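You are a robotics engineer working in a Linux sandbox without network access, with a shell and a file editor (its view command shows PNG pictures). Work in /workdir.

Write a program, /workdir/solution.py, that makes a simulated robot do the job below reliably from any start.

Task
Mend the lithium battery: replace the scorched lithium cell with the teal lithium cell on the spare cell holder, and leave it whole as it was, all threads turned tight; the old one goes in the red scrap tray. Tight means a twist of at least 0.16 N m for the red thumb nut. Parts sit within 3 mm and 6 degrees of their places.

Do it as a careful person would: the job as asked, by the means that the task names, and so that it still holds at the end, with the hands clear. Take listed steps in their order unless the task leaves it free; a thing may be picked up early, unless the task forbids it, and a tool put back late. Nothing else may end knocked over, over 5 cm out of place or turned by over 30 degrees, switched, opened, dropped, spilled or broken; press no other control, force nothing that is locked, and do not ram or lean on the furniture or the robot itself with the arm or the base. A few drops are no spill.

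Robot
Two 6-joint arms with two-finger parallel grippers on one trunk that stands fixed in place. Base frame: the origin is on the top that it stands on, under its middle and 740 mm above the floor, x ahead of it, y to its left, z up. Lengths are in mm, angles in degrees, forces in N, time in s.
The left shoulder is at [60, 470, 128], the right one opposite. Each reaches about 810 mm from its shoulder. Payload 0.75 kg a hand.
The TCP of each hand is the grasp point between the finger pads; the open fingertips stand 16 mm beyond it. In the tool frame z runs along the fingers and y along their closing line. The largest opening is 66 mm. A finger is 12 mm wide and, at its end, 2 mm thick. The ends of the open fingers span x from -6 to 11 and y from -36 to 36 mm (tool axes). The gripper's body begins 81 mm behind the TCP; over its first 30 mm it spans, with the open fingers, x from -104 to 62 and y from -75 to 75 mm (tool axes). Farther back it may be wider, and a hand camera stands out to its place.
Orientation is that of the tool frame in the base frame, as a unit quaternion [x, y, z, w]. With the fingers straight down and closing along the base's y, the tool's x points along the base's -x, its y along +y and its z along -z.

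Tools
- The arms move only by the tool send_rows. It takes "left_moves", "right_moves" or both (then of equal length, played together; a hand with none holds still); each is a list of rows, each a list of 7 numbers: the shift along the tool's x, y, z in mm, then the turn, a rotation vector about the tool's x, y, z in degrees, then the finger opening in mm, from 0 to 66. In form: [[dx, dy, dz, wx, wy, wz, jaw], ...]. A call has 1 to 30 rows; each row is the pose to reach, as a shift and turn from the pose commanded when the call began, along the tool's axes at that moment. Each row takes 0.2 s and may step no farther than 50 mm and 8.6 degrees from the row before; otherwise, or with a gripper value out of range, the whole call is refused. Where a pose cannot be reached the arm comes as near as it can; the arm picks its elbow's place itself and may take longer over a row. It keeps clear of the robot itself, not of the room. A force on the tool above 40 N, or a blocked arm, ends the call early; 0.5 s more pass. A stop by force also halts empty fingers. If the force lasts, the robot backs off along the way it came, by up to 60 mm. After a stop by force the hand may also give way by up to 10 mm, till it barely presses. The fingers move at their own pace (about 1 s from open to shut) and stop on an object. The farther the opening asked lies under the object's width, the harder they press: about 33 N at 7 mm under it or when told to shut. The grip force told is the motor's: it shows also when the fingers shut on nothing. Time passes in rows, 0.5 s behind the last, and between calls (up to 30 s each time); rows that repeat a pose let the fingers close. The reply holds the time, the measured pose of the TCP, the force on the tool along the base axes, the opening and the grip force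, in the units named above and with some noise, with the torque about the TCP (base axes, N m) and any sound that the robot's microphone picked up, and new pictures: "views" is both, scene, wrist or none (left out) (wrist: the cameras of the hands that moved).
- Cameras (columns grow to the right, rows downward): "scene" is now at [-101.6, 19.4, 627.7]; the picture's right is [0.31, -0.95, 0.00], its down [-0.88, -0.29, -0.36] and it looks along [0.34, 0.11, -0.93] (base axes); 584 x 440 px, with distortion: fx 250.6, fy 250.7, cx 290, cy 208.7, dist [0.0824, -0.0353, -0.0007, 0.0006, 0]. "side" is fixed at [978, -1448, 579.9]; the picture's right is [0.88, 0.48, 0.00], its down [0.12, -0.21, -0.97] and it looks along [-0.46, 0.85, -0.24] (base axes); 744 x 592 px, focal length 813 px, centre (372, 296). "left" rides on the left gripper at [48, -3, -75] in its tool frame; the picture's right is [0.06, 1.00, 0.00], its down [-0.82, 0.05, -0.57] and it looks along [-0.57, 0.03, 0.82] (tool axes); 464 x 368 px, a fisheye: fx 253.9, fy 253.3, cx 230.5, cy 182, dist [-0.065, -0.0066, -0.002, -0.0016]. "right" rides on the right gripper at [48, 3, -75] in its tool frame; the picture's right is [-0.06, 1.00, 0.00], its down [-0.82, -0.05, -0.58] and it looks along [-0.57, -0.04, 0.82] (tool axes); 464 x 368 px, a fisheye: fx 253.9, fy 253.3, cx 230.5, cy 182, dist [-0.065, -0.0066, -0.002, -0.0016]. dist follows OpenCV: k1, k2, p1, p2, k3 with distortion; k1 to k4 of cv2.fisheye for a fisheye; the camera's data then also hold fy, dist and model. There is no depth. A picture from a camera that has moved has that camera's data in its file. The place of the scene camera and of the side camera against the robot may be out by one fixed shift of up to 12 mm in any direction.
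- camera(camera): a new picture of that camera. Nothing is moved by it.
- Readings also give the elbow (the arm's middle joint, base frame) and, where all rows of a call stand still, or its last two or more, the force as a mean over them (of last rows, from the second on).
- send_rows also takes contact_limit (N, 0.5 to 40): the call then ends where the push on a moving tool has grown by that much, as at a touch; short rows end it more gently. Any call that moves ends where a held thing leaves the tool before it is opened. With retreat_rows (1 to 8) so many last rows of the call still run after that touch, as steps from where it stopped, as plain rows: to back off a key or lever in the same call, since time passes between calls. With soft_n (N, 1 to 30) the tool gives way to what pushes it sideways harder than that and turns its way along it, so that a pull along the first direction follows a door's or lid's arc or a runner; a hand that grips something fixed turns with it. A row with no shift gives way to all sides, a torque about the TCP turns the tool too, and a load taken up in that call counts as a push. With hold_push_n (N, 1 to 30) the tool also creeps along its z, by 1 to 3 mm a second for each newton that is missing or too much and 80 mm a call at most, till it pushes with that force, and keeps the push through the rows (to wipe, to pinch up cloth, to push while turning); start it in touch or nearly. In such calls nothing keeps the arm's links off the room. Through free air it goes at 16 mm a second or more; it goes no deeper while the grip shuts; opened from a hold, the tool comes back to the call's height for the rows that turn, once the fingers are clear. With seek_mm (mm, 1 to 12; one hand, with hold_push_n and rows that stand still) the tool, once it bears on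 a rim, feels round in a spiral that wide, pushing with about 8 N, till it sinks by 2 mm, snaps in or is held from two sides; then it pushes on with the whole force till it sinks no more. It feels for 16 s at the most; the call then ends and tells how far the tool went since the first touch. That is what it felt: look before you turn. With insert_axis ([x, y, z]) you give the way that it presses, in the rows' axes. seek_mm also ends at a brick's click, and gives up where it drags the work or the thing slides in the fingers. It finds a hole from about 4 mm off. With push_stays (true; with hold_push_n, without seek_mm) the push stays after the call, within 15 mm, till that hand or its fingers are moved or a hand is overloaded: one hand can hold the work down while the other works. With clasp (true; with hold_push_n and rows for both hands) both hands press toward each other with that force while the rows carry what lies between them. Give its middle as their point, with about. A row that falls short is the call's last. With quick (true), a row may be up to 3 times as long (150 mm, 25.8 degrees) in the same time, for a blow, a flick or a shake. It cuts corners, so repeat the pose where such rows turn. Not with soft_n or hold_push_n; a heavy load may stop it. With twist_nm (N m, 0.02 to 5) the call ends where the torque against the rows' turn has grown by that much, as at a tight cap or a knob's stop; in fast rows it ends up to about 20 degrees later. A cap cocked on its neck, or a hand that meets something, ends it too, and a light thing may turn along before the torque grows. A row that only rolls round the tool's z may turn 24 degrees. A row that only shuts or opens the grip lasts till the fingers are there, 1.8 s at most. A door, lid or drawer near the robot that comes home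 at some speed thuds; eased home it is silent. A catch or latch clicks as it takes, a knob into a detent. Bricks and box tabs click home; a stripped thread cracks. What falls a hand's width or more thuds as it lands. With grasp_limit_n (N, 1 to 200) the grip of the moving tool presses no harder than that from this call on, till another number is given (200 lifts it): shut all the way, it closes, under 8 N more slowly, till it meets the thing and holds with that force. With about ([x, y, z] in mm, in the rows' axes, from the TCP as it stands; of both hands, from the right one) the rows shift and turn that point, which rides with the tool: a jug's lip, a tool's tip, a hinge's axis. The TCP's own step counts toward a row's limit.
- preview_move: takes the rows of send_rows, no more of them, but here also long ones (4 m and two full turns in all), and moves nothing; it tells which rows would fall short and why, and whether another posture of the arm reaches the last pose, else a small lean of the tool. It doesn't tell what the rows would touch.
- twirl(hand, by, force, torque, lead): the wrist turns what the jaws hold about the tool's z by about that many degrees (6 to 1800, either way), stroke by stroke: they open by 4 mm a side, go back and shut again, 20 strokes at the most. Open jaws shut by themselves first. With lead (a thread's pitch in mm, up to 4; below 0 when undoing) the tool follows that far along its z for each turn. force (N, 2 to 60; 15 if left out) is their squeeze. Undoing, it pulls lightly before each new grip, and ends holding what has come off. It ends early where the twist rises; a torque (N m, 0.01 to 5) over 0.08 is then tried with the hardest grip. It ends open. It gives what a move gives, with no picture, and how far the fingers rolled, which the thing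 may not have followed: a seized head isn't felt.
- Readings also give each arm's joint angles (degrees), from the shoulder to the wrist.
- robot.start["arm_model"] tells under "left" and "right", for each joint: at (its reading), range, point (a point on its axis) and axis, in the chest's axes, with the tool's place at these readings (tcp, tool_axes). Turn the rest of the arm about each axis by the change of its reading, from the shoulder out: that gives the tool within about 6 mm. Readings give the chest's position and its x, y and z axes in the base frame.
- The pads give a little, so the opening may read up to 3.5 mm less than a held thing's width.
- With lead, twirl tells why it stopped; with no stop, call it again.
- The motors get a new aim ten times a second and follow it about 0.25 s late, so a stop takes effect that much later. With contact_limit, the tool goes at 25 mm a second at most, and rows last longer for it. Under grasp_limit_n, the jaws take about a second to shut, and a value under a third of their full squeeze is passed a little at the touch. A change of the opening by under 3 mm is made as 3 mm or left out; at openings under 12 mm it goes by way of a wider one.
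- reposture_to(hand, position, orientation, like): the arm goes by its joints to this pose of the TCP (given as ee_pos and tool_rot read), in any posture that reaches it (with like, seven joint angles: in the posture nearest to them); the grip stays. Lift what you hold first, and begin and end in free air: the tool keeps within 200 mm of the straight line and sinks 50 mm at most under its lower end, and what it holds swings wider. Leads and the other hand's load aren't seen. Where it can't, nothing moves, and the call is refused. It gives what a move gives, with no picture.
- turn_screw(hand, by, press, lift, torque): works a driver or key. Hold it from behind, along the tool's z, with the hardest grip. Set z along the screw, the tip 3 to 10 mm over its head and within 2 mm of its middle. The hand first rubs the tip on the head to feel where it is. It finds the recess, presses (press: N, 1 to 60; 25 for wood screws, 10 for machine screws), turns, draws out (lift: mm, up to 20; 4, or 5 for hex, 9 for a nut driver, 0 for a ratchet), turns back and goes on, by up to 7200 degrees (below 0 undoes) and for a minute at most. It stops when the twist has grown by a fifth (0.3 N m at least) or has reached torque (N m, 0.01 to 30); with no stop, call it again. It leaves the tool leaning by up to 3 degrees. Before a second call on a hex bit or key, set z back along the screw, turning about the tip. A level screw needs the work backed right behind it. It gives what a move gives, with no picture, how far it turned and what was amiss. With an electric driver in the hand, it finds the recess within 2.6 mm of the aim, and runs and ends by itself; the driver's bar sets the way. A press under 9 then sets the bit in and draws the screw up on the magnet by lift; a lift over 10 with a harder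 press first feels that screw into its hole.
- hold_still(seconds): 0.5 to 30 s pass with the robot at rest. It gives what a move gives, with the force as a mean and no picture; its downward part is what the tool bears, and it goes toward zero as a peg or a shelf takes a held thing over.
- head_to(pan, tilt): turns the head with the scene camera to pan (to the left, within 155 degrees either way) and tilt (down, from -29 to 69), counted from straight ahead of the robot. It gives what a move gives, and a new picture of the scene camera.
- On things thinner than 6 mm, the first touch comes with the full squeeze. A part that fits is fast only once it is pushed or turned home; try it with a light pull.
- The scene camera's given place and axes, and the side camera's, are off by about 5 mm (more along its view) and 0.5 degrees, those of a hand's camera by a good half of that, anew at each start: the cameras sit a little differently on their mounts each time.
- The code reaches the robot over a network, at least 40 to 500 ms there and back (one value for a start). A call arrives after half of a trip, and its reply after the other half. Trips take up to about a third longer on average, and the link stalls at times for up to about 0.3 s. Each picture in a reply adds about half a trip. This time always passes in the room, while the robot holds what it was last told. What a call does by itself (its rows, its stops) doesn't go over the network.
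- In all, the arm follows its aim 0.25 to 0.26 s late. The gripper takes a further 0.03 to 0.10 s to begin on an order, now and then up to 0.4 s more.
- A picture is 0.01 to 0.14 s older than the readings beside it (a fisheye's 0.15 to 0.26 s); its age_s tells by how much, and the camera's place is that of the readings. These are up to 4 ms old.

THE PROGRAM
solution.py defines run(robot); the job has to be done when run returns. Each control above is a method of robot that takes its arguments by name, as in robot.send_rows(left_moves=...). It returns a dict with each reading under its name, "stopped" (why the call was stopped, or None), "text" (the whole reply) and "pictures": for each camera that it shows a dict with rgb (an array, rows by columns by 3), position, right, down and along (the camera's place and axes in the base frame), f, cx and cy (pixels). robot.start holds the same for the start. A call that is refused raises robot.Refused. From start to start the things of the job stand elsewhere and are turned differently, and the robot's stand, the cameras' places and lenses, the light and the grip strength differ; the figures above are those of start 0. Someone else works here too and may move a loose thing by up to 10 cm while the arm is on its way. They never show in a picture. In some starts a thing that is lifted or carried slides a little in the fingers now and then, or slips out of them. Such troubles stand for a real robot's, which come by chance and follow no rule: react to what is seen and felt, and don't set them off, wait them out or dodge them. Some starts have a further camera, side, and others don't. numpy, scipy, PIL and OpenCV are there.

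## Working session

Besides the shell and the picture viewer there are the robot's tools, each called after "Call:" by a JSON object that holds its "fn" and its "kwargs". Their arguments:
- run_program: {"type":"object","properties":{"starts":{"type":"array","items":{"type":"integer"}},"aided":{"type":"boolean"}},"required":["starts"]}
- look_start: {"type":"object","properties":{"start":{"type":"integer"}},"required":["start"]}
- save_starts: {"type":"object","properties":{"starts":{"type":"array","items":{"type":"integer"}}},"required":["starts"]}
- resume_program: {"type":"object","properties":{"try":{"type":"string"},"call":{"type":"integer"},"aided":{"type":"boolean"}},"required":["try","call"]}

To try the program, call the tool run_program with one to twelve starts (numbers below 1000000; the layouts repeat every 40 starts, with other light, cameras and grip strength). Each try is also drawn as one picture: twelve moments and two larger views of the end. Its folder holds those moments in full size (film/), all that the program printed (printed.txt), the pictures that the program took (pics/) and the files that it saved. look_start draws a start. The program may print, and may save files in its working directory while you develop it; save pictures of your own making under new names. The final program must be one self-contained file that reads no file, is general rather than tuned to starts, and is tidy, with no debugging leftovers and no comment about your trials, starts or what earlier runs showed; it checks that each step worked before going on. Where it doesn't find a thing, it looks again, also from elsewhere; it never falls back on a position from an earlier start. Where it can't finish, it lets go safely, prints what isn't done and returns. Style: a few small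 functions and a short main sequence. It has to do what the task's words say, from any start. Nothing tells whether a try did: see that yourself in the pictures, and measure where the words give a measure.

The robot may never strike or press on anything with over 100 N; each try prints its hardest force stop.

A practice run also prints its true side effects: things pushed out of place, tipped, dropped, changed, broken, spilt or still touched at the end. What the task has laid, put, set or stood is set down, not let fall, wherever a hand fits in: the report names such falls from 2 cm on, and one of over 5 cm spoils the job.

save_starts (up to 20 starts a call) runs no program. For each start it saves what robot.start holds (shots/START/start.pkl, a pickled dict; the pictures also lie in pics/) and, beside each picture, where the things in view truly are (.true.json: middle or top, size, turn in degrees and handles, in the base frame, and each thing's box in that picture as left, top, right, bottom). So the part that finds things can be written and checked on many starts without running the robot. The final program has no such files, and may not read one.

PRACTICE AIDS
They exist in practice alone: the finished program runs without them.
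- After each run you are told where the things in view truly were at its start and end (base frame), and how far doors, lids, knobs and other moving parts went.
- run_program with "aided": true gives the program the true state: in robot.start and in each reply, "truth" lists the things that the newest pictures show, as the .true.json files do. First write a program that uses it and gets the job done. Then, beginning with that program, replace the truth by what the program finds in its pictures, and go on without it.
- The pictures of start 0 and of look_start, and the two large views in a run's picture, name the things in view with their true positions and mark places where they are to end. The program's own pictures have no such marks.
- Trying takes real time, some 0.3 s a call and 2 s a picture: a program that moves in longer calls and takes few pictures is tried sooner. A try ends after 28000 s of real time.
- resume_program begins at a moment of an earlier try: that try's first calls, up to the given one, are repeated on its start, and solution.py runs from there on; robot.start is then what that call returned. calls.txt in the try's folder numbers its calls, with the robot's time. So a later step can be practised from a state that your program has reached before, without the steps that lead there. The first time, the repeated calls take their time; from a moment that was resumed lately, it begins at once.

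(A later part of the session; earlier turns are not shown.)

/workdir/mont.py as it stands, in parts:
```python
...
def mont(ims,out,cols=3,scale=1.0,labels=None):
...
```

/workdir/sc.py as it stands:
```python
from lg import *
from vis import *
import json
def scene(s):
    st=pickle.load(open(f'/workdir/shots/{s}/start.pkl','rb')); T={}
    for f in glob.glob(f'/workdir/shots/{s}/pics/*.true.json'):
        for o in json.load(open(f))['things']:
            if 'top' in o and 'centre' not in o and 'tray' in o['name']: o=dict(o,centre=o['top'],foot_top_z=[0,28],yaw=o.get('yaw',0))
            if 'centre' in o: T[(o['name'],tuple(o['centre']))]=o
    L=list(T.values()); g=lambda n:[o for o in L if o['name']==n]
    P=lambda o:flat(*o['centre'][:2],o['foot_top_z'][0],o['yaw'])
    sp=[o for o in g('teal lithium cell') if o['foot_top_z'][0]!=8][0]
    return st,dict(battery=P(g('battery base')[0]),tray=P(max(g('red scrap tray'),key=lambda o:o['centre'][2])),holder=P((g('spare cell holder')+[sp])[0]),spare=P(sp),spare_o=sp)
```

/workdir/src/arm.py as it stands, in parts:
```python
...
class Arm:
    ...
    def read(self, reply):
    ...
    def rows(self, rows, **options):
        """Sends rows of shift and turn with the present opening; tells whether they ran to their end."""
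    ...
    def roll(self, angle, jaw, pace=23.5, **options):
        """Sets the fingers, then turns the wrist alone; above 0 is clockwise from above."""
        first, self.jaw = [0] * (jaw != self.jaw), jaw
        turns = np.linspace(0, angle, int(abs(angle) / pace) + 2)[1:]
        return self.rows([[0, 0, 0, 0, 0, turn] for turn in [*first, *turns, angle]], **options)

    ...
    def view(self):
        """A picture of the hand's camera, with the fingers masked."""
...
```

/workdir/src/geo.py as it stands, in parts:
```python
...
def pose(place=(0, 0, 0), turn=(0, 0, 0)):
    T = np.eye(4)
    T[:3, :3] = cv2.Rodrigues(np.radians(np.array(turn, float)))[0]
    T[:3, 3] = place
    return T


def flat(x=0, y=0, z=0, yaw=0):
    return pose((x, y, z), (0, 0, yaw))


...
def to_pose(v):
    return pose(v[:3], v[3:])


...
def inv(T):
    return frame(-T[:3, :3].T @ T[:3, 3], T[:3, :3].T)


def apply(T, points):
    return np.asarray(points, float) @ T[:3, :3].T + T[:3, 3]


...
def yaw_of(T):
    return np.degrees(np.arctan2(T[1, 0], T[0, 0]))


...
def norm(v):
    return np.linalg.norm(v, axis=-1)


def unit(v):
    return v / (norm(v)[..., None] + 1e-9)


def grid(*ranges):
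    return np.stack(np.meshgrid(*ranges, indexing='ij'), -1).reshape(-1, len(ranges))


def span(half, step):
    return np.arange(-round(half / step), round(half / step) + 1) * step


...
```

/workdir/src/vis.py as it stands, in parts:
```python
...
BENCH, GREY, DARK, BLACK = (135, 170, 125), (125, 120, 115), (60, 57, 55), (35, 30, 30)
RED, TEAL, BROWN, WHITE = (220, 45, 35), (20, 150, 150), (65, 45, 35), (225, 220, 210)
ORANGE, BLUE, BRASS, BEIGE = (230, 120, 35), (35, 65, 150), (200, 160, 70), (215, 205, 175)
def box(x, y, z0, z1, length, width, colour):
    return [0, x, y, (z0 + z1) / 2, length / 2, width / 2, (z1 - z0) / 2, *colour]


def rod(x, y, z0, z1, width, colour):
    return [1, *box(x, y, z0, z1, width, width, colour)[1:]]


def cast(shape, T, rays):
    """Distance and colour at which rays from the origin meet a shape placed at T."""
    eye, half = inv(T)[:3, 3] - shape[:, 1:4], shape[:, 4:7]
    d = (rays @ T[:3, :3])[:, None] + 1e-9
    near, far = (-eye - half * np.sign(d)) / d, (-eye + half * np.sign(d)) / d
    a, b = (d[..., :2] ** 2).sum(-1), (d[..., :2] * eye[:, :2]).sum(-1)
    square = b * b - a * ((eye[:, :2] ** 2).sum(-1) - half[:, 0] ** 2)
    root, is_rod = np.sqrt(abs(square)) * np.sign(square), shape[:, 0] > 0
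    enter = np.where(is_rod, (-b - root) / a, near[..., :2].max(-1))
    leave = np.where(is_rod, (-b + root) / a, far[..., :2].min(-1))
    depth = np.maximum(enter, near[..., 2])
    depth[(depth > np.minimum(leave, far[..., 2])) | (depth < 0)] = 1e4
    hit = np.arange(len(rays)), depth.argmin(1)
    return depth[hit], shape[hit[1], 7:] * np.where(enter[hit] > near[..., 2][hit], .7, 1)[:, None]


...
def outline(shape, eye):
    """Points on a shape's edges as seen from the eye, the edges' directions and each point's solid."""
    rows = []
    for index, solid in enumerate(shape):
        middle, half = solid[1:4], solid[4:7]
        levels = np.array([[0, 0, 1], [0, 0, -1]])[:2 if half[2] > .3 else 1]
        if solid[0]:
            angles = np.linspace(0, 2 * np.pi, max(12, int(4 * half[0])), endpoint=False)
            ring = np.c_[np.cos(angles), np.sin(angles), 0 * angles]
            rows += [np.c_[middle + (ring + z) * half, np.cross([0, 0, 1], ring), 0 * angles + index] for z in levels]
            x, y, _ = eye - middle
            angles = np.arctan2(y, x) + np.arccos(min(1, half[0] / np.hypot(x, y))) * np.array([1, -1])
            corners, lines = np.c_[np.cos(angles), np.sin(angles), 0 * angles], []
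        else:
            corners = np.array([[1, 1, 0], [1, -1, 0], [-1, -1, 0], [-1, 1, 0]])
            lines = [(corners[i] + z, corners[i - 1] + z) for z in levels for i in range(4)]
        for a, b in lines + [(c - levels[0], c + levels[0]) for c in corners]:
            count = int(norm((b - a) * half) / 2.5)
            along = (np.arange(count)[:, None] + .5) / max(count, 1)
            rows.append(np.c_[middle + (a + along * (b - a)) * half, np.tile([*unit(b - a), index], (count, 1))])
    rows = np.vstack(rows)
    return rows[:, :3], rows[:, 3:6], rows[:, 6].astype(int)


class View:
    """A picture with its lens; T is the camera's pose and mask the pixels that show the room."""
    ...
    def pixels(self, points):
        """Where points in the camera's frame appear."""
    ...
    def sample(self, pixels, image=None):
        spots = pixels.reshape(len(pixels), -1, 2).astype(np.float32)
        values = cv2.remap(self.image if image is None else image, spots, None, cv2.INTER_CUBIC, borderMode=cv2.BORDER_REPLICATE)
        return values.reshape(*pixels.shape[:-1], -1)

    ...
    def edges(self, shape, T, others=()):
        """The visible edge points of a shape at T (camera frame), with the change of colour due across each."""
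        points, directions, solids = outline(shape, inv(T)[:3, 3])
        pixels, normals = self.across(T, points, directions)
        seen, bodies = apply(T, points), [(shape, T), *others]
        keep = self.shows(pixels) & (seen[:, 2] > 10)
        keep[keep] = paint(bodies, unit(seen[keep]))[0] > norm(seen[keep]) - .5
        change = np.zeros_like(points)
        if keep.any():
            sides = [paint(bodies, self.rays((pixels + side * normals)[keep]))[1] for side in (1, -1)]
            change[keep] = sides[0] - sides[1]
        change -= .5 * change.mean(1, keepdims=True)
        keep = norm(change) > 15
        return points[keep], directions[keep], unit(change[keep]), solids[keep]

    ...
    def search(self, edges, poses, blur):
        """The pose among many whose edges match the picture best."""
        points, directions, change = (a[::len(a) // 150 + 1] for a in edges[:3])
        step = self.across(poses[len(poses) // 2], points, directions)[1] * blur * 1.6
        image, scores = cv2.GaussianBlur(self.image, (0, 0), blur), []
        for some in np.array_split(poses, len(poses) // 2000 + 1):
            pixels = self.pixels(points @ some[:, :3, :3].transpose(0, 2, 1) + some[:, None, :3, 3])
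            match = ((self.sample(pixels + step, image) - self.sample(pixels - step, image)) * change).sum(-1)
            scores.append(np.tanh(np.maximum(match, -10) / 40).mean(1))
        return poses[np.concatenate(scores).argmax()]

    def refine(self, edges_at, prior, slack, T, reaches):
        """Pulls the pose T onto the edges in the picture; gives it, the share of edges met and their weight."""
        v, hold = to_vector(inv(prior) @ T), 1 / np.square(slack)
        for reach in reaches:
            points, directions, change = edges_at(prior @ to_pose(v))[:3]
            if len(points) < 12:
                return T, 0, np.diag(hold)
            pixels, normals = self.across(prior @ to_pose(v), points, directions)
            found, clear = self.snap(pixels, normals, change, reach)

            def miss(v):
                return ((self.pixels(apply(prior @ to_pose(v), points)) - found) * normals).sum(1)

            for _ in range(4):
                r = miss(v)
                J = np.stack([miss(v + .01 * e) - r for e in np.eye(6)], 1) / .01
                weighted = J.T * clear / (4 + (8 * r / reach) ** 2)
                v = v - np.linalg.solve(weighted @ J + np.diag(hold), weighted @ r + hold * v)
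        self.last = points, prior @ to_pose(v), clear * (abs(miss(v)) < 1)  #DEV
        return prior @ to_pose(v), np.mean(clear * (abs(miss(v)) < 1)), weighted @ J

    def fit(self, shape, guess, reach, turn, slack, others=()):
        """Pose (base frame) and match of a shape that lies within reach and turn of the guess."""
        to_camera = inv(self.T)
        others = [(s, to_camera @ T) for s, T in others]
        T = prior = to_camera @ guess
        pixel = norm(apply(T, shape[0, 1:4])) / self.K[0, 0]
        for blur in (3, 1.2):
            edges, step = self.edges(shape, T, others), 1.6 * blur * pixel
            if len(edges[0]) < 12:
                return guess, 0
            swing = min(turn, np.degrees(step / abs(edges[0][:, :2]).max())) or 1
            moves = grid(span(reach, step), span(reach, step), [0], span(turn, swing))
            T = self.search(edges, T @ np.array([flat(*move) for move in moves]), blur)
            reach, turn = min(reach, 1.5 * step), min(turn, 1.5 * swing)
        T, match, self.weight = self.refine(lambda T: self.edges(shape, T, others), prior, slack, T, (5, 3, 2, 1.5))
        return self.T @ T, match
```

View /workdir/v/m.png

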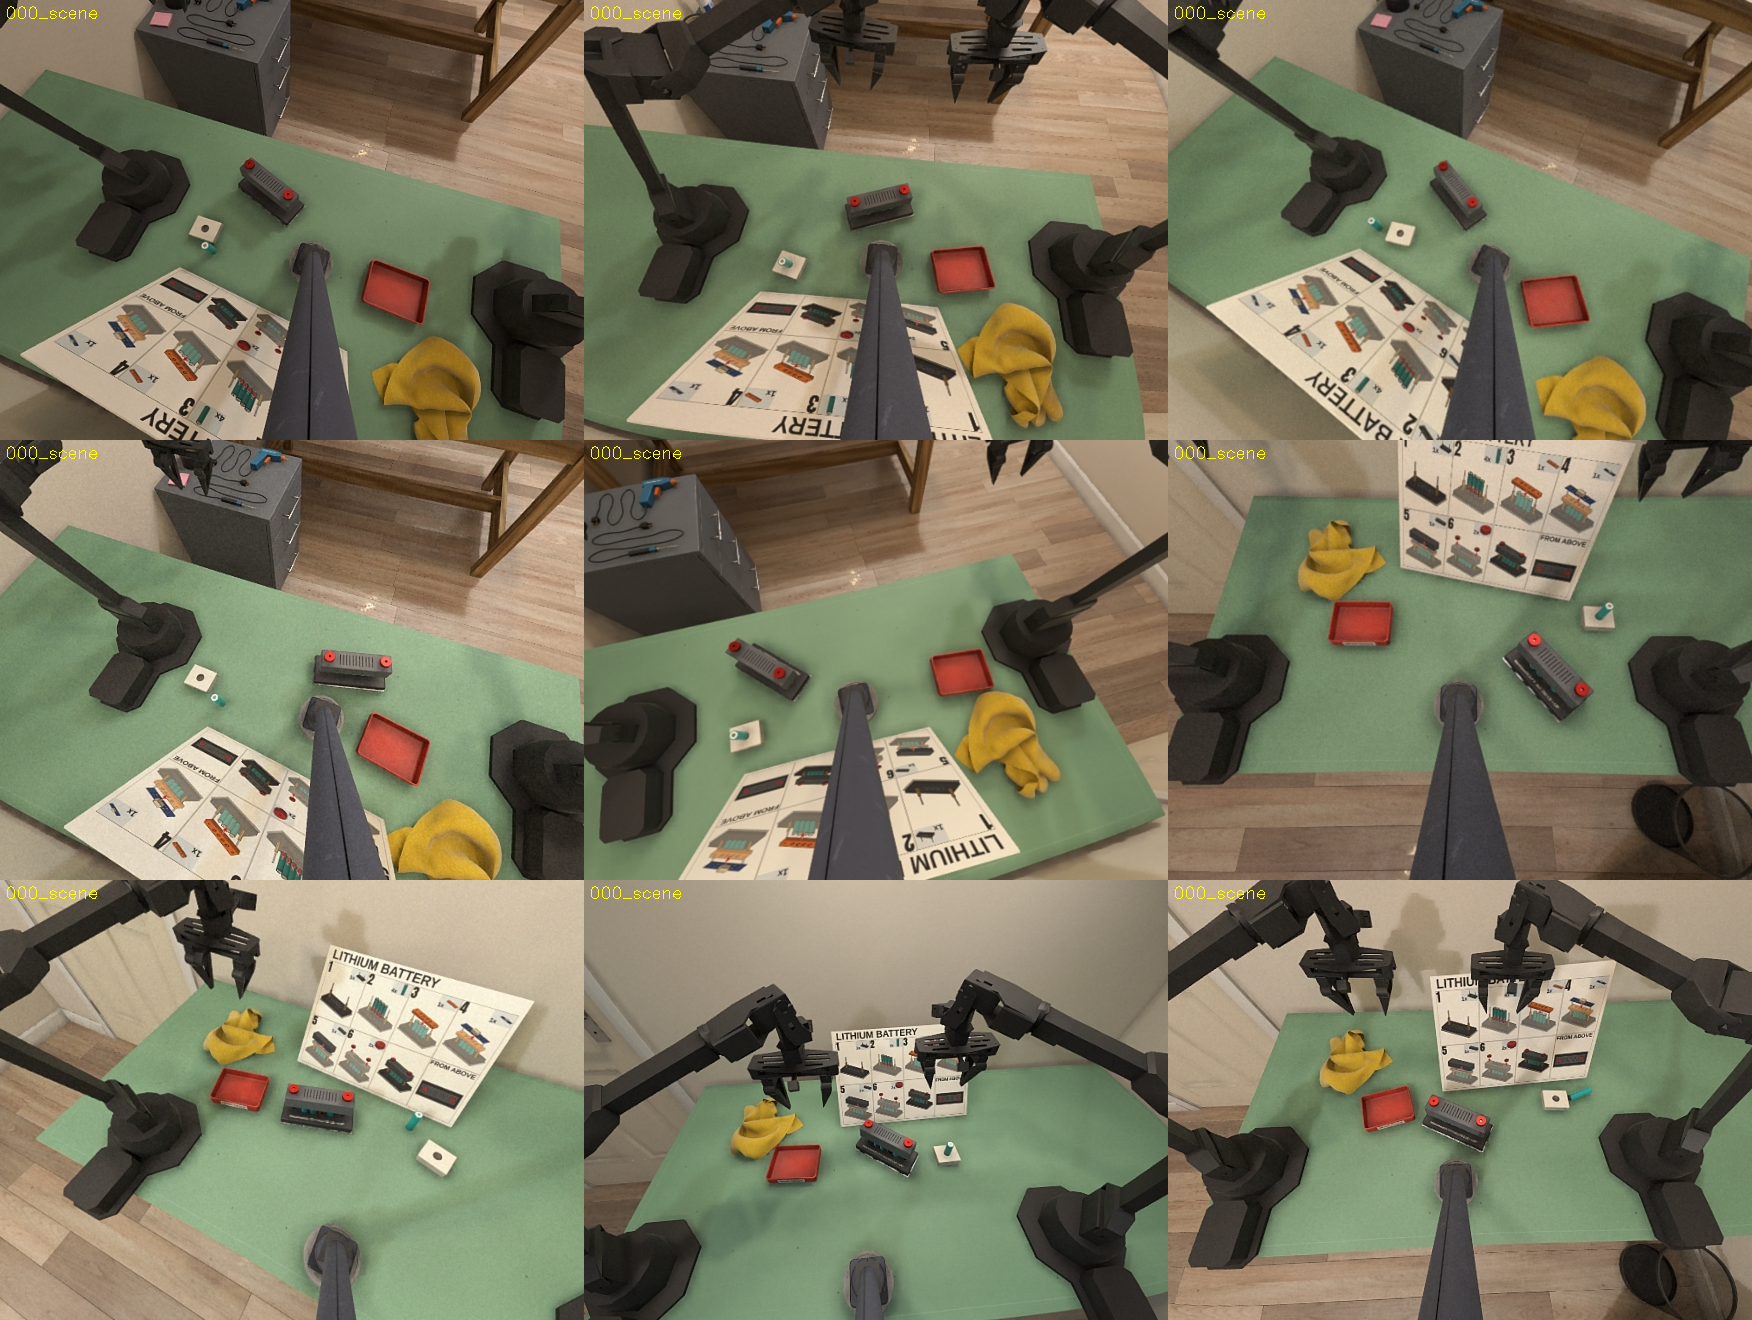

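```bash
cd /workdir && cp -r src old/src_ctx1 && cat > src/scene.py <<'EOF'
from parts import *
# ---------------------------------------------------------------- the bench from above

MESH = 4
MAP = grid(np.arange(-260, 561, MESH), np.arange(-560, 561, MESH)).reshape(206, -1, 2)


def tint(rgb):
    r, g, b = np.moveaxis(np.log(np.maximum(rgb, 0) + 8.), -1, 0)
    return np.stack([r - g, b - g, (r + g + b) / 15], -1)


def likeness(view, colour):
    """How like the colour each pixel is (0 to 1), with the bench as the reference for white."""
    green = -tint(view.image)[..., :2].max(-1)
    low, high = np.percentile(green[view.mask > 0], [75, 95])
    balanced = view.image * BENCH / np.median(view.image[(green > low) & (green < high)], 0)
    scale = norm(tint(colour) - tint(GREY if colour == BENCH else BENCH))
    return np.float32(view.mask / (1 + (2 * norm(tint(balanced) - tint(colour)) / scale) ** 4))


def from_above(view, image, height):
    points = apply(inv(view.T), np.dstack([MAP, np.full(MAP.shape[:2], height)]))
    return np.clip(view.sample(view.pixels(points), image)[..., 0], 0, 1) * (points[..., 2] > 0)


def marks(shape, rest, ring):
    """Groups of points, each with the colour that shows there when the shape rests on the bench."""
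    groups = {}
    for index, solid in enumerate(shape):
        points = solid[1:4] + solid[4:7] * grid(*(np.linspace(-1, 1, int(h / 12) + 2) * (1 - 5 / max(h, 7)) for h in solid[4:7]))
        above = shape[index + 1:]
        covered = (abs(points[:, None, :2] - above[:, 1:3]) < above[:, 4:6] + 3).all(-1) & (above[:, 6] > 1)
        if solid[6] > 1:
            groups.setdefault(tuple(solid[7:]), []).extend(apply(rest, points[~covered.any(1)]))
    half = abs(apply(rest, corners(shape))).max(0)[:2] + ring
    around = np.array([(x, y) for x, y in grid(span(1, .5), span(1, .5)) if max(abs(x), abs(y)) == 1]) * half
    return [(colour, np.array(points)) for colour, points in groups.items() if points] + [(BENCH, np.c_[around, 0 * around[:, 0]])]


def find(view, shape, rest, ring, allowed=1):
    """The likeliest pose and its score (0 to 1) of a shape that rests on the bench, by its colours."""
    groups, layers = marks(shape, rest, ring), {}
    for colour, points in groups:
        like = likeness(view, colour)
        layers.update({(colour, z): from_above(view, like, z) for z in set(points[:, 2].round())})
    best = 0, rest
    for yaw in range(0, 180, 10):
        score = allowed
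        for colour, points in groups:
            cells = np.round(apply(flat(yaw=yaw), points)[:, :2] / MESH).astype(int)
            share = np.mean([np.roll(layers[colour, z], -cell, (0, 1)) for cell, z in zip(cells, points[:, 2].round())], 0)
            score = score * share ** (1 / len(groups))
        score = cv2.GaussianBlur(score, (0, 0), .8)
        if score.max() > best[0]:
            best = score.max(), flat(*MAP.reshape(-1, 2)[score.argmax()], 0, yaw) @ rest
    return best[::-1]
EOF
cat > src/parts.py <<'EOF'
from arm import *
SOCKETS = (-31.5, -10.5, 10.5, 31.5)
mBASE = np.array([box(0, 0, 0, 24, 170.6, 71.1, DARK)])
mCELL = np.array([rod(0, 0, 0, 65, 18.4, TEAL), rod(0, 0, 65, 65.1, 14.9, WHITE)])
mSPACER = np.array([box(0, 0, 0, 13, 139.8, 30.3, ORANGE)] + [rod(x, 0, 13, 13.1, 11.55, GREY) for x in SOCKETS])
mBOARD = np.array([box(0, 0, 4, 6.5, 139.8, 27.3, BLUE), box(0, 0, 6.5, 18, 31.9, 18, BEIGE)]
                 + [box(x, y, 6.5, 6.8, 5.6, 5.6, BLACK) for x in (34, -34) for y in (6, -6)]
                 + [box(x, 0, 6.5, 6.7, 24, 2.1, BRASS) for x in (32.2, -32.2)])
mHOOD = np.array([box(0, 0, 0, 36, 152.4, 40.7, GREY)] + [box(7 * i, 0, 36, 36.2, 2, 24, BLACK) for i in range(-5, 6)])
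mNUT = np.array([rod(0, 0, 5.6, 12.9, 23.2, RED), rod(0, 0, 12.9, 13, 5.2, BLACK)])
mTRAY = np.array([box(0, 0, 0, 28, 130, 100, RED)])
def moved(shape, x, z):
    return shape + [0, x, 0, z, 0, 0, 0, 0, 0, 0]
def corners(shape):
    return (shape[:, None, 1:4] + shape[:, None, 4:7] * grid([-1, 1], [-1, 1], [-1, 1])).reshape(-1, 3)
def level(T,z=None): return flat(*T[:2,3],T[2,3] if z is None else z,yaw_of(T))
EOF
sed -i 's/^RED, TEAL, BROWN, WHITE = .*/RED, TEAL, BROWN, WHITE = (205, 60, 48), (45, 140, 122), (65, 45, 35), (225, 220, 210)/; s/^BENCH, GREY, DARK, BLACK = .*/BENCH, GREY, DARK, BLACK = (135, 170, 125), (118, 116, 107), (58, 57, 52), (35, 30, 30)/' src/vis.py
cat > t9.py <<'EOF'
from sc import *
from scene import *
import time
BAT=np.vstack([mBASE,moved(mHOOD,0,60),moved(mNUT,60,96),moved(mNUT,-60,96)])
LY=pose((-32.5,0,9),(0,90,0))
for s in range(40):
    st,t=scene(s); v=View(st['pictures']['scene']); t0=time.time(); line='%2d'%s
    for k,shape,rest,ring in (('battery',BAT,pose(),20),('tray',mTRAY,pose(),14),('spare',mCELL,pose(),45),('spare',mCELL,LY,12)):
        T,sc=find(v,shape,rest,ring); mid=apply(T,(0,0,32.5 if k=='spare' else 0)); e=mid[:2]-t[k][:2,3]
        T2,sc2=find(v,shape,rest,ring,norm(MAP-mid[:2])>70)
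        dy=(yaw_of(T)-yaw_of(t[k])+90)%180-90
        line+=' | %s %4.0f %4.0f %3.0f  %.2f (%.2f)'%(k[:3],*e,dy if k!='spare' else 0,sc,sc2)
    print(line,'%.1f'%(time.time()-t0))
EOF
python3 t9.py
```

```text
 0 | bat    9    6   2  0.82 (0.51) | tra    4   -2   2  0.89 (0.54) | spa    3    1   0  0.71 (0.25) | spa    7    9   0  0.56 (0.25) 3.5
 1 | bat    6   -1   2  0.83 (0.51) | tra   15    6   1  0.84 (0.55) | spa   -1    1   0  0.82 (0.33) | spa   19  -15   0  0.76 (0.30) 2.9
 2 | bat    4    7  -3  0.78 (0.59) | tra   10   15   3  0.83 (0.52) | spa    6    3   0  0.58 (0.25) | spa   14   -5   0  0.44 (0.26) 3.0
 3 | bat   16    1  -1  0.80 (0.52) | tra   19   14   0  0.78 (0.56) | spa    9    0   0  0.80 (0.25) | spa   33  -20   0  0.78 (0.25) 3.2
 4 | bat   16   -5   4  0.81 (0.49) | tra   12   12  -5  0.80 (0.57) | spa    8   -4   0  0.73 (0.27) | spa   12   -4   0  0.66 (0.26) 3.0
 5 | bat    2   -2   4  0.82 (0.50) | tra   -1    4   8  0.79 (0.51) | spa   -1   -6   0  0.78 (0.35) | spa    3   -6   0  0.71 (0.30) 3.1
 6 | bat   -5    1  -5  0.76 (0.50) | tra   -2  -14 -66  0.72 (0.50) | spa  -10    1   0  0.74 (0.25) | spa    2   -7   0  0.63 (0.25) 2.3
 7 | bat    8   -9  -5  0.79 (0.51) | tra    8   10   0  0.79 (0.55) | spa   12  -21   0  0.58 (0.26) | spa   24  -29   0  0.40 (0.26) 2.3
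 8 | bat    3    3  -1  0.77 (0.54) | tra    5   12   2  0.84 (0.52) | spa   -6    2   0  0.80 (0.25) | spa  -10    6   0  0.64 (0.25) 2.2
 9 | bat   11    6   3  0.77 (0.55) | tra   21   -4  88  0.78 (0.58) | spa    5    3   0  0.79 (0.26) | spa   29  -17   0  0.68 (0.26) 1.9
10 | bat   16    2  -3  0.78 (0.54) | tra   25   13  -1  0.83 (0.58) | spa    1    2   0  0.70 (0.25) | spa   13  -14   0  0.77 (0.25) 2.3
11 | bat   15   -2   3  0.77 (0.52) | tra   22  -11 -86  0.76 (0.53) | spa    5   -2   0  0.83 (0.25) | spa   17   -6   0  0.64 (0.26) 2.4
12 | bat    0    0  -1  0.80 (0.51) | tra   -4  -10  -2  0.85 (0.55) | spa   -3    7   0  0.27 (0.25) | spa  177   23   0  0.25 (0.25) 2.6
13 | bat   -5    1  -2  0.79 (0.57) | tra    5    9   2  0.82 (0.56) | spa   -8    0   0  0.84 (0.26) | spa   12  -12   0  0.69 (0.26) 2.7
14 | bat   12   -8   2  0.80 (0.48) | tra   22   12   0  0.83 (0.58) | spa   19  -16   0  0.65 (0.26) | spa   15  -12   0  0.45 (0.26) 3.6
15 | bat    6    5   1  0.64 (0.49) | tra   15   19   0  0.78 (0.58) | spa   -1    4   0  0.69 (0.25) | spa   15    0   0  0.59 (0.25) 3.5
16 | bat    0   10   1  0.79 (0.49) | tra    5   19   8  0.81 (0.55) | spa    6    3   0  0.62 (0.25) | spa   18   -1   0  0.41 (0.26) 3.6
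17 | bat    6   -3   1  0.81 (0.48) | tra   18    2  -5  0.83 (0.54) | spa   -9    2   0  0.61 (0.25) | spa    7   -6   0  0.71 (0.26) 3.6
18 | bat   -1   -4   4  0.79 (0.53) | tra    4    4   1  0.84 (0.54) | spa   -9   -6   0  0.85 (0.27) | spa    3  -14   0  0.67 (0.26) 3.6
19 | bat   13   -3   1  0.77 (0.54) | tra   23    8  -4  0.80 (0.54) | spa    4   -4   0  0.80 (0.25) | spa   24  -24   0  0.73 (0.26) 3.7
20 | bat    8    0  -3  0.77 (0.53) | tra   12    5   6  0.84 (0.54) | spa   -4    0   0  0.79 (0.25) | spa   12  -20   0  0.81 (0.25) 3.6
21 | bat   -1    0  -3  0.78 (0.51) | tra    8   11   0  0.83 (0.56) | spa   -9    5   0  0.68 (0.25) | spa   -1    5   0  0.62 (0.25) 3.2
22 | bat   -2    5   4  0.75 (0.50) | tra   -1    9   7  0.77 (0.53) | spa    5    3   0  0.44 (0.28) | spa   13   -1   0  0.32 (0.26) 2.2
23 | bat   10    1  -3  0.81 (0.55) | tra    8   -9  -4  0.87 (0.57) | spa    4    0   0  0.69 (0.26) | spa   12   28   0  0.55 (0.27) 2.1
24 | bat   13  -10   6  0.74 (0.56) | tra    8  -27  -2  0.86 (0.50) | spa    3  -17   0  0.71 (0.26) | spa    3   -9   0  0.51 (0.26) 2.3
25 | bat    8   -8   1  0.83 (0.52) | tra    8   -1  -6  0.79 (0.55) | spa   14  -19   0  0.56 (0.25) | spa   22  -23   0  0.38 (0.25) 2.3
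26 | bat    3   -3  -5  0.75 (0.52) | tra   11    6   4  0.81 (0.55) | spa    8   -7   0  0.42 (0.26) | spa   16  -11   0  0.30 (0.26) 3.5
27 | bat   -3    3  -2  0.78 (0.55) | tra    1   -4  79  0.77 (0.51) | spa   -6    1   0  0.47 (0.25) | spa    6   -7   0  0.33 (0.25) 3.3
28 | bat  -11    0   1  0.75 (0.53) | tra   -5    7   6  0.84 (0.56) | spa  -16    5   0  0.76 (0.25) | spa    4  -11   0  0.67 (0.25) 3.3
29 | bat    3   -3   1  0.79 (0.60) | tra    6    7  -2  0.79 (0.57) | spa   17  -17   0  0.44 (0.25) | spa   17  -17   0  0.31 (0.26) 3.3
30 | bat    7    2  -5  0.80 (0.47) | tra    8  -13   6  0.82 (0.59) | spa    7    8   0  0.41 (0.26) | spa    7   12   0  0.28 (0.26) 3.4
31 | bat    6   -1   4  0.75 (0.49) | tra    7    5   7  0.82 (0.53) | spa   -1   -1   0  0.84 (0.25) | spa   23  -13   0  0.70 (0.25) 3.0
32 | bat    1    4   3  0.81 (0.53) | tra    3   -4  79  0.77 (0.51) | spa   11   -3   0  0.48 (0.25) | spa   15  -15   0  0.33 (0.25) 3.5
33 | bat    3    6  -4  0.75 (0.51) | tra   11   12  -7  0.79 (0.52) | spa    1    6   0  0.78 (0.25) | spa   29   -2   0  0.65 (0.25) 3.5
34 | bat    4    5   4  0.77 (0.49) | tra   10   18   3  0.83 (0.58) | spa   -3    2   0  0.84 (0.25) | spa   13  -18   0  0.74 (0.25) 3.1
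35 | bat   -3    1   2  0.77 (0.48) | tra    8    7  -3  0.81 (0.55) | spa  -11    5   0  0.73 (0.32) | spa   13   -7   0  0.72 (0.27) 3.5
36 | bat   12   -2  -1  0.81 (0.48) | tra   21    9  -4  0.83 (0.53) | spa    8   -4   0  0.78 (0.25) | spa   24  -24   0  0.74 (0.25) 3.0
37 | bat    0   -5   5  0.76 (0.49) | tra   -9   -5   8  0.77 (0.55) | spa   -6   -3   0  0.78 (0.25) | spa   18  -15   0  0.69 (0.25) 4.2
38 | bat   10   -8  -5  0.77 (0.47) | tra    6    6   5  0.78 (0.56) | spa    3   -7   0  0.73 (0.25) | spa   27  -27   0  0.65 (0.25) 3.6
39 | bat    8    6  -1  0.69 (0.48) | tra   16   13   5  0.81 (0.53) | spa    1   13   0  0.80 (0.25) | spa   13    1   0  0.65 (0.25) 3.5
```

```bash
cd /workdir && python3 - <<'EOF'
import re
s=open('src/vis.py').read()
old=s[s.index("    def fit(self, shape, guess, reach, turn, slack, others=()):"):]
new='''    def fit(self, shape, guess, pivot, reach, turn, slack, others=()):
        """Match and pose of a shape that lies within reach and turn of the guess, along the pivot's axes."""
        to_camera, inside = inv(self.T), inv(pivot) @ guess
        others = [(s, to_camera @ T) for s, T in others]

        def edges_at(T):
            points, directions, change = self.edges(shape, T @ inside, others)
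            return apply(inside, points), directions @ inside[:3, :3].T, change

        T = prior = to_camera @ pivot
        for blur in (3, 1.2):
            edges, step = edges_at(T), 1.6 * blur * norm(prior[:3, 3]) / self.K[0, 0]
            if len(edges[0]) < 12:
                return 0, guess
            swing = min(turn, np.degrees(step / abs(edges[0][:, :2]).max())) or 1
            moves = grid(span(reach, step), span(reach, step), [0], span(turn, swing))
            T = self.search(edges, T @ np.array([flat(*move) for move in moves]), blur)
            reach, turn = min(reach, 1.5 * step), min(turn, 1.5 * swing)
        T, match, self.weight = self.refine(edges_at, prior, slack, T, (5, 3, 2, 1.5))
        return match, self.T @ T @ inside

    def settle(self, shape, guess, reach, turn, others=()):
        """Match and pose of a shape that rests level, about as high as guessed."""
        points = apply(guess, corners(shape))
        pivot = flat(*points.mean(0)[:2], points[:, 2].max(), yaw_of(guess))
        match, T = self.fit(shape, guess, pivot, reach, turn, [9 + reach, 9 + reach, 2, .7, .7, .1 + turn], others)
        move = inv(pivot) @ T @ inv(guess) @ pivot
        return match, pivot @ flat(*move[:3, 3], yaw_of(move)) @ inv(pivot) @ guess

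'''
s=s.replace(old,new)
s=s.replace('''def cast(shape''','''def shifted(shape, place):
    return shape + np.r_[0, place, np.zeros(6)]


def corners(shape):
    return (shape[:, None, 1:4] + shape[:, None, 4:7] * grid([-1, 1], [-1, 1], [-1, 1])).reshape(-1, 3)


def cast(shape''')
s=s.replace('''    """Points on a shape's edges as seen from the eye, the edges' directions and each point's solid."""''','''    """Points on a shape's edges as seen from the eye, and the edges' directions."""''')
s=s.replace("for index, solid in enumerate(shape):\n        middle","for solid in shape:\n        middle")
s=s.replace(", np.cross([0, 0, 1], ring), 0 * angles + index]",", np.cross([0, 0, 1], ring)]")
s=s.replace("np.tile([*unit(b - a), index], (count, 1))","np.tile(unit(b - a), (count, 1))")
s=s.replace("    rows = np.vstack(rows)\n    return rows[:, :3], rows[:, 3:6], rows[:, 6].astype(int)","    return np.hsplit(np.vstack(rows), 2)")
s=s.replace("points, directions, solids = outline","points, directions = outline").replace(", unit(change[keep]), solids[keep]",", unit(change[keep])")
s=s.replace("for a in edges[:3])","for a in edges)").replace("edges_at(prior @ to_pose(v))[:3]","edges_at(prior @ to_pose(v))")
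s=s.replace("corners, lines = np.c_","uprights, lines = np.c_").replace("corners = np.array([[1, 1, 0]","uprights = np.array([[1, 1, 0]").replace("(corners[i] + z, corners[i - 1] + z)","(uprights[i] + z, uprights[i - 1] + z)").replace("for c in corners]","for c in uprights]")
open('src/vis.py','w').write(s)
EOF
cat > src/parts.py <<'EOF'
from vis import *
SOCKETS = (-31.5, -10.5, 10.5, 31.5)
BASE = np.array([box(0, 0, 0, 24, 170.6, 71.1, DARK)])
CELL = np.array([rod(0, 0, 0, 65, 18.4, TEAL), rod(0, 0, 65, 65.1, 14.9, WHITE)])
SCORCHED = np.array([rod(0, 0, 0, 65, 18.4, BROWN), CELL[1]])
SPACER = np.array([box(0, 0, 0, 13, 139.8, 30.3, ORANGE)] + [rod(x, 0, 13, 13.1, 11.55, GREY) for x in SOCKETS])
BOARD = np.array([box(0, 0, 4, 6.5, 139.8, 27.3, BLUE), box(0, 0, 6.5, 18, 31.9, 18, BEIGE)]
                 + [box(x, y, 6.5, 6.8, 5.6, 5.6, BLACK) for x in (34, -34) for y in (6, -6)]
                 + [box(x, 0, 6.5, 6.7, 24, 2.1, BRASS) for x in (32.2, -32.2)])
HOOD = np.array([box(0, 0, 0, 36, 152.4, 40.7, GREY)] + [box(7 * i, 0, 36, 36.2, 2, 24, BLACK) for i in range(-5, 6)])
NUT = np.array([rod(0, 0, 5.6, 12.9, 23.2, RED), rod(0, 0, 12.9, 13, 5.2, BLACK)])
TRAY = np.array([box(0, 0, 0, 28, 130, 100, RED)])


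EOF
python3 - <<'EOF'
s=open('/workdir/src/scene.py').read()
s=s.replace("    return np.float32(view.mask / (1 + (2 * norm(tint(balanced) - tint(colour)) / scale) ** 4))",
"    return np.float32(view.mask * np.clip(1.7 - 2 * norm(tint(balanced) - tint(colour)) / scale, 0, 1))")
s=s.replace("(r + g + b) / 15","(r + g + b) / 20")
s+='''

def distance(mask):
    """How far each cell of the map lies inside the mask; below 0 outside it."""
    inside, outside = (cv2.distanceTransform(np.uint8(m), cv2.DIST_L2, 5) for m in (mask, ~mask))
    return MESH * (inside - outside)


class Bench:
    """The free room over the bench; whatever is not known is taken to rise steeply from its outline."""

    def __init__(self, view, bodies):
        height = 2 * distance(cv2.medianBlur(from_above(view, likeness(view, BENCH), 0), 3) < .4)
        for shape, T in bodies:
            for solid in shape:
                points, cover = apply(T, corners(solid[None])), np.zeros_like(height)
                cells = np.int32((points[:, :2] - MAP[0, 0]) / MESH + .5)[:, ::-1].copy()
                height = np.maximum(height, cv2.fillConvexPoly(cover, cv2.convexHull(cells), points[:, 2].max()))
        height[norm(MAP) < MAST] = 999
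        self.space = np.stack([distance(height <= z) for z in range(0, 300, 5)], -1)

    def room(self, points):
        """How far the nearest of the points is, sideways, from anything that reaches its height."""
        cells = np.clip((points - [*MAP[0, 0], 5]) / [MESH, MESH, 5] + .5, 0, np.array(self.space.shape) - 1)
        return self.space[tuple(np.moveaxis(cells.astype(int), -1, 0))].min(-1)


'''
s=s.replace("MESH = 4\n","MESH, MAST = 4, 45\n")
open('/workdir/src/scene.py','w').write(s)
EOF
cat > t9.py <<'EOF'
from sc import *
from scene import *
import time
BAT=np.vstack([BASE,shifted(HOOD,(0,0,60)),shifted(NUT,(60,0,96)),shifted(NUT,(-60,0,96))])
LY=pose((-32.5,0,9),(0,90,0)); ims=[]
for s in range(40):
    st,t=scene(s); v=View(st['pictures']['scene']); t0=time.time(); line='%2d'%s
    for k,shape,rest,ring in (('battery',BAT,pose(),20),('tray',TRAY,pose(),14),('spare',CELL,pose(),45),('spare',CELL,LY,12)):
        T,sc=find(v,shape,rest,ring)
        if k!='spare': m,T=v.settle(shape,T,12,10 if k=='battery' else 90); line+=' m%.2f'%m
        if k=='battery': B=T
        mid=apply(T,(0,0,32.5 if k=='spare' else 0)); e=mid[:2]-t[k][:2,3]
        T2,sc2=find(v,shape,rest,ring,norm(MAP-mid[:2])>70)
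        dy=(yaw_of(T)-yaw_of(t[k])+90)%180-90
        line+=' %s %3.0f %3.0f %3.0f %.2f (%.2f) |'%(k[:3],*e,dy if k!='spare' else 0,sc,sc2)
    b=Bench(v,[(BAT,B)]); im=np.dstack([(b.space[...,0]>0)*255,(b.space[...,8]>0)*255,(b.space[...,20]>0)*255]).astype(np.uint8)[::-1,::-1].copy(); ims.append(im)
    print(line,'%.1f'%(time.time()-t0))
mont(ims,'v/m.png',7,1)
EOF
rm -f v/m.png; python3 t9.py
```

```text
 0 m0.92 bat   7   5  -0 0.87 (0.53) | m0.93 tra   1   3  -1 0.96 (0.56) | spa   3   1   0 0.74 (0.22) | spa   7   9   0 0.57 (0.15) | 2.3
 1 m0.83 bat   6  -2   1 0.88 (0.59) | m0.69 tra   5  -1   1 0.89 (0.54) | spa  -1   1   0 0.85 (0.34) | spa  19 -15   0 0.78 (0.30) | 3.4
 2 m0.89 bat   2   6  -0 0.83 (0.61) | m0.66 tra   5   9  -1 0.88 (0.54) | spa   6   3   0 0.61 (0.16) | spa  14  -5   0 0.46 (0.15) | 3.0
 3 m0.86 bat  15  -0   0 0.85 (0.54) | m0.68 tra  20   7   0 0.83 (0.54) | spa   9   0   0 0.83 (0.15) | spa  33 -20   0 0.79 (0.12) | 4.0
 4 m0.72 bat  14  -6   1 0.85 (0.56) | m0.69 tra  13   5  -0 0.84 (0.55) | spa   8  -4   0 0.76 (0.29) | spa  12  -4   0 0.67 (0.26) | 3.9
 5 m0.83 bat   2  -3   0 0.87 (0.56) | m0.72 tra   2  -1   1 0.83 (0.52) | spa  -1  -6   0 0.82 (0.36) | spa   3  -6   0 0.73 (0.29) | 3.9
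 6 m0.84 bat  -8   2   1 0.82 (0.57) | m0.61 tra -13   3   0 0.77 (0.55) | spa -10   1   0 0.78 (0.16) | spa  14 -19   0 0.64 (0.14) | 3.5
 7 m0.89 bat   5  -7   0 0.83 (0.54) | m0.71 tra   9   0   0 0.82 (0.55) | spa  12 -21   0 0.62 (0.15) | spa   8 -17   0 0.44 (0.12) | 3.0
 8 m0.82 bat  -1   4   1 0.81 (0.61) | m0.67 tra  -2   6   0 0.88 (0.54) | spa  -6   2   0 0.83 (0.15) | spa -10   6   0 0.64 (0.12) | 2.9
 9 m0.80 bat   9   5   0 0.82 (0.61) | m0.81 tra   9  11   1 0.83 (0.54) | spa   5   3   0 0.82 (0.14) | spa  25 -13   0 0.68 (0.11) | 3.5
10 m0.89 bat  14   3  -1 0.83 (0.61) | m0.60 tra  18  10  -1 0.87 (0.56) | spa  -3   2   0 0.71 (0.16) | spa  13 -14   0 0.80 (0.16) | 3.8
11 m0.89 bat  13  -2  -0 0.84 (0.58) | m0.76 tra  13   0  -1 0.80 (0.55) | spa   5  -2   0 0.86 (0.18) | spa  17  -6   0 0.64 (0.15) | 3.8
12 m0.81 bat  -1  -0   0 0.84 (0.55) | m0.97 tra  -7  -4  -0 0.93 (0.59) | spa  -3   7   0 0.21 (0.18) | spa  -7   7   0 0.13 (0.12) | 3.9
13 m0.90 bat  -5   0   0 0.85 (0.60) | m0.71 tra  -5   2   0 0.87 (0.52) | spa  -8   0   0 0.86 (0.16) | spa  12 -12   0 0.70 (0.13) | 3.2
14 m0.80 bat   9  -5  -0 0.84 (0.51) | m0.62 tra  15   4  -0 0.87 (0.55) | spa  19 -16   0 0.69 (0.19) | spa  15 -12   0 0.48 (0.15) | 2.8
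15 m0.84 bat   6   5  -0 0.74 (0.54) | m0.76 tra   6  10  -0 0.85 (0.55) | spa  -1   4   0 0.73 (0.15) | spa  11   0   0 0.61 (0.14) | 2.1
16 m0.92 bat  -0   9  -1 0.83 (0.52) | m0.72 tra   2  14   0 0.84 (0.54) | spa   6   3   0 0.65 (0.17) | spa   2  11   0 0.43 (0.10) | 2.0
17 m0.79 bat   5  -5   0 0.86 (0.54) | m0.69 tra   8  -1  -1 0.89 (0.54) | spa  -9   2   0 0.65 (0.19) | spa   7 -10   0 0.78 (0.17) | 2.0
18 m0.80 bat  -4  -4   1 0.84 (0.61) | m0.75 tra  -4  -3   1 0.88 (0.53) | spa  -9  -6   0 0.88 (0.28) | spa   3 -18   0 0.67 (0.26) | 2.0
19 m0.85 bat   9  -3  -0 0.81 (0.57) | m0.61 tra  14   3  -0 0.84 (0.52) | spa   4  -4   0 0.82 (0.17) | spa  24 -24   0 0.74 (0.15) | 2.1
20 m0.88 bat   4  -1   0 0.82 (0.58) | m0.74 tra   6   0   0 0.88 (0.55) | spa  -4   0   0 0.81 (0.16) | spa  12 -20   0 0.84 (0.16) | 2.1
21 m0.89 bat  -2   1   1 0.83 (0.54) | m0.72 tra  -4   4   0 0.87 (0.54) | spa  -9   5   0 0.70 (0.16) | spa   3   1   0 0.64 (0.13) | 2.1
22 m0.82 bat  -4   4   1 0.83 (0.57) | m0.52 tra  -8   1   1 0.82 (0.50) | spa   5   3   0 0.48 (0.30) | spa   9   3   0 0.33 (0.25) | 2.1
23 m0.87 bat   6   2   1 0.85 (0.59) | m0.89 tra   3  -5  -0 0.93 (0.59) | spa   4   0   0 0.72 (0.20) | spa  12  28   0 0.57 (0.14) | 2.1
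24 m0.77 bat   7 -13   1 0.80 (0.59) | m0.97 tra   4 -18   0 0.93 (0.55) | spa   3 -17   0 0.76 (0.21) | spa   3  -9   0 0.53 (0.14) | 2.0
25 m0.89 bat   8  -9  -0 0.88 (0.58) | m0.70 tra   7  -5   0 0.82 (0.53) | spa  14 -19   0 0.60 (0.12) | spa  22 -23   0 0.41 (0.11) | 2.0
26 m0.86 bat   1  -1   0 0.81 (0.60) | m0.79 tra   1   1   1 0.87 (0.55) | spa   8  -7   0 0.46 (0.25) | spa  16 -11   0 0.33 (0.20) | 2.0
27 m0.82 bat  -3   4  -0 0.83 (0.61) | m0.63 tra  -1  11  -0 0.81 (0.56) | spa  -6   1   0 0.52 (0.16) | spa   6  -7   0 0.38 (0.16) | 2.1
28 m0.86 bat  -8  -2   0 0.84 (0.59) | m0.58 tra -14  -1   0 0.89 (0.52) | spa -16   5   0 0.78 (0.18) | spa   4 -11   0 0.68 (0.17) | 2.1
29 m0.89 bat   1  -3  -0 0.84 (0.64) | m0.68 tra   2  -2   0 0.83 (0.54) | spa  17 -17   0 0.47 (0.15) | spa  17 -17   0 0.34 (0.10) | 2.1
30 m0.91 bat   6   2  -1 0.84 (0.49) | m0.87 tra   1  -6  -0 0.87 (0.56) | spa   7   8   0 0.45 (0.19) | spa   7  12   0 0.29 (0.13) | 2.1
31 m0.93 bat   3  -2  -0 0.82 (0.54) | m0.82 tra   4   0   0 0.86 (0.54) | spa  -1  -1   0 0.87 (0.16) | spa  19 -13   0 0.72 (0.13) | 2.1
32 m0.77 bat   1   5   1 0.84 (0.60) | m0.59 tra  -0  10   1 0.80 (0.55) | spa  11  -3   0 0.53 (0.18) | spa  19  -7   0 0.36 (0.16) | 2.1
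33 m0.89 bat   3   5   1 0.83 (0.56) | m0.76 tra   0   7   1 0.84 (0.52) | spa   1   6   0 0.82 (0.15) | spa  25  -6   0 0.67 (0.13) | 2.0
34 m0.91 bat   2   4  -0 0.80 (0.53) | m0.65 tra   3  10   0 0.88 (0.55) | spa  -3   2   0 0.87 (0.19) | spa  13 -18   0 0.75 (0.15) | 2.1
35 m0.86 bat  -4   1   0 0.83 (0.53) | m0.67 tra  -4   1   0 0.86 (0.53) | spa -11   5   0 0.75 (0.33) | spa  13  -7   0 0.74 (0.28) | 2.0
36 m0.71 bat  11  -1   0 0.84 (0.51) | m0.71 tra  14   1   1 0.87 (0.54) | spa   8  -4   0 0.80 (0.18) | spa  24 -24   0 0.76 (0.13) | 2.1
37 m0.88 bat  -1  -6   0 0.80 (0.58) | m0.56 tra  -5  -8   0 0.82 (0.53) | spa  -6  -3   0 0.80 (0.16) | spa  18 -15   0 0.70 (0.14) | 2.0
38 m0.78 bat   6  -7   0 0.83 (0.53) | m0.76 tra   7  -0   1 0.84 (0.55) | spa   3  -7   0 0.77 (0.16) | spa  27 -27   0 0.67 (0.14) | 2.0
39 m0.86 bat   8   6  -0 0.78 (0.52) | m0.74 tra   7   6   1 0.87 (0.53) | spa   1  13   0 0.83 (0.18) | spa  13   1   0 0.66 (0.16) | 2.0
```

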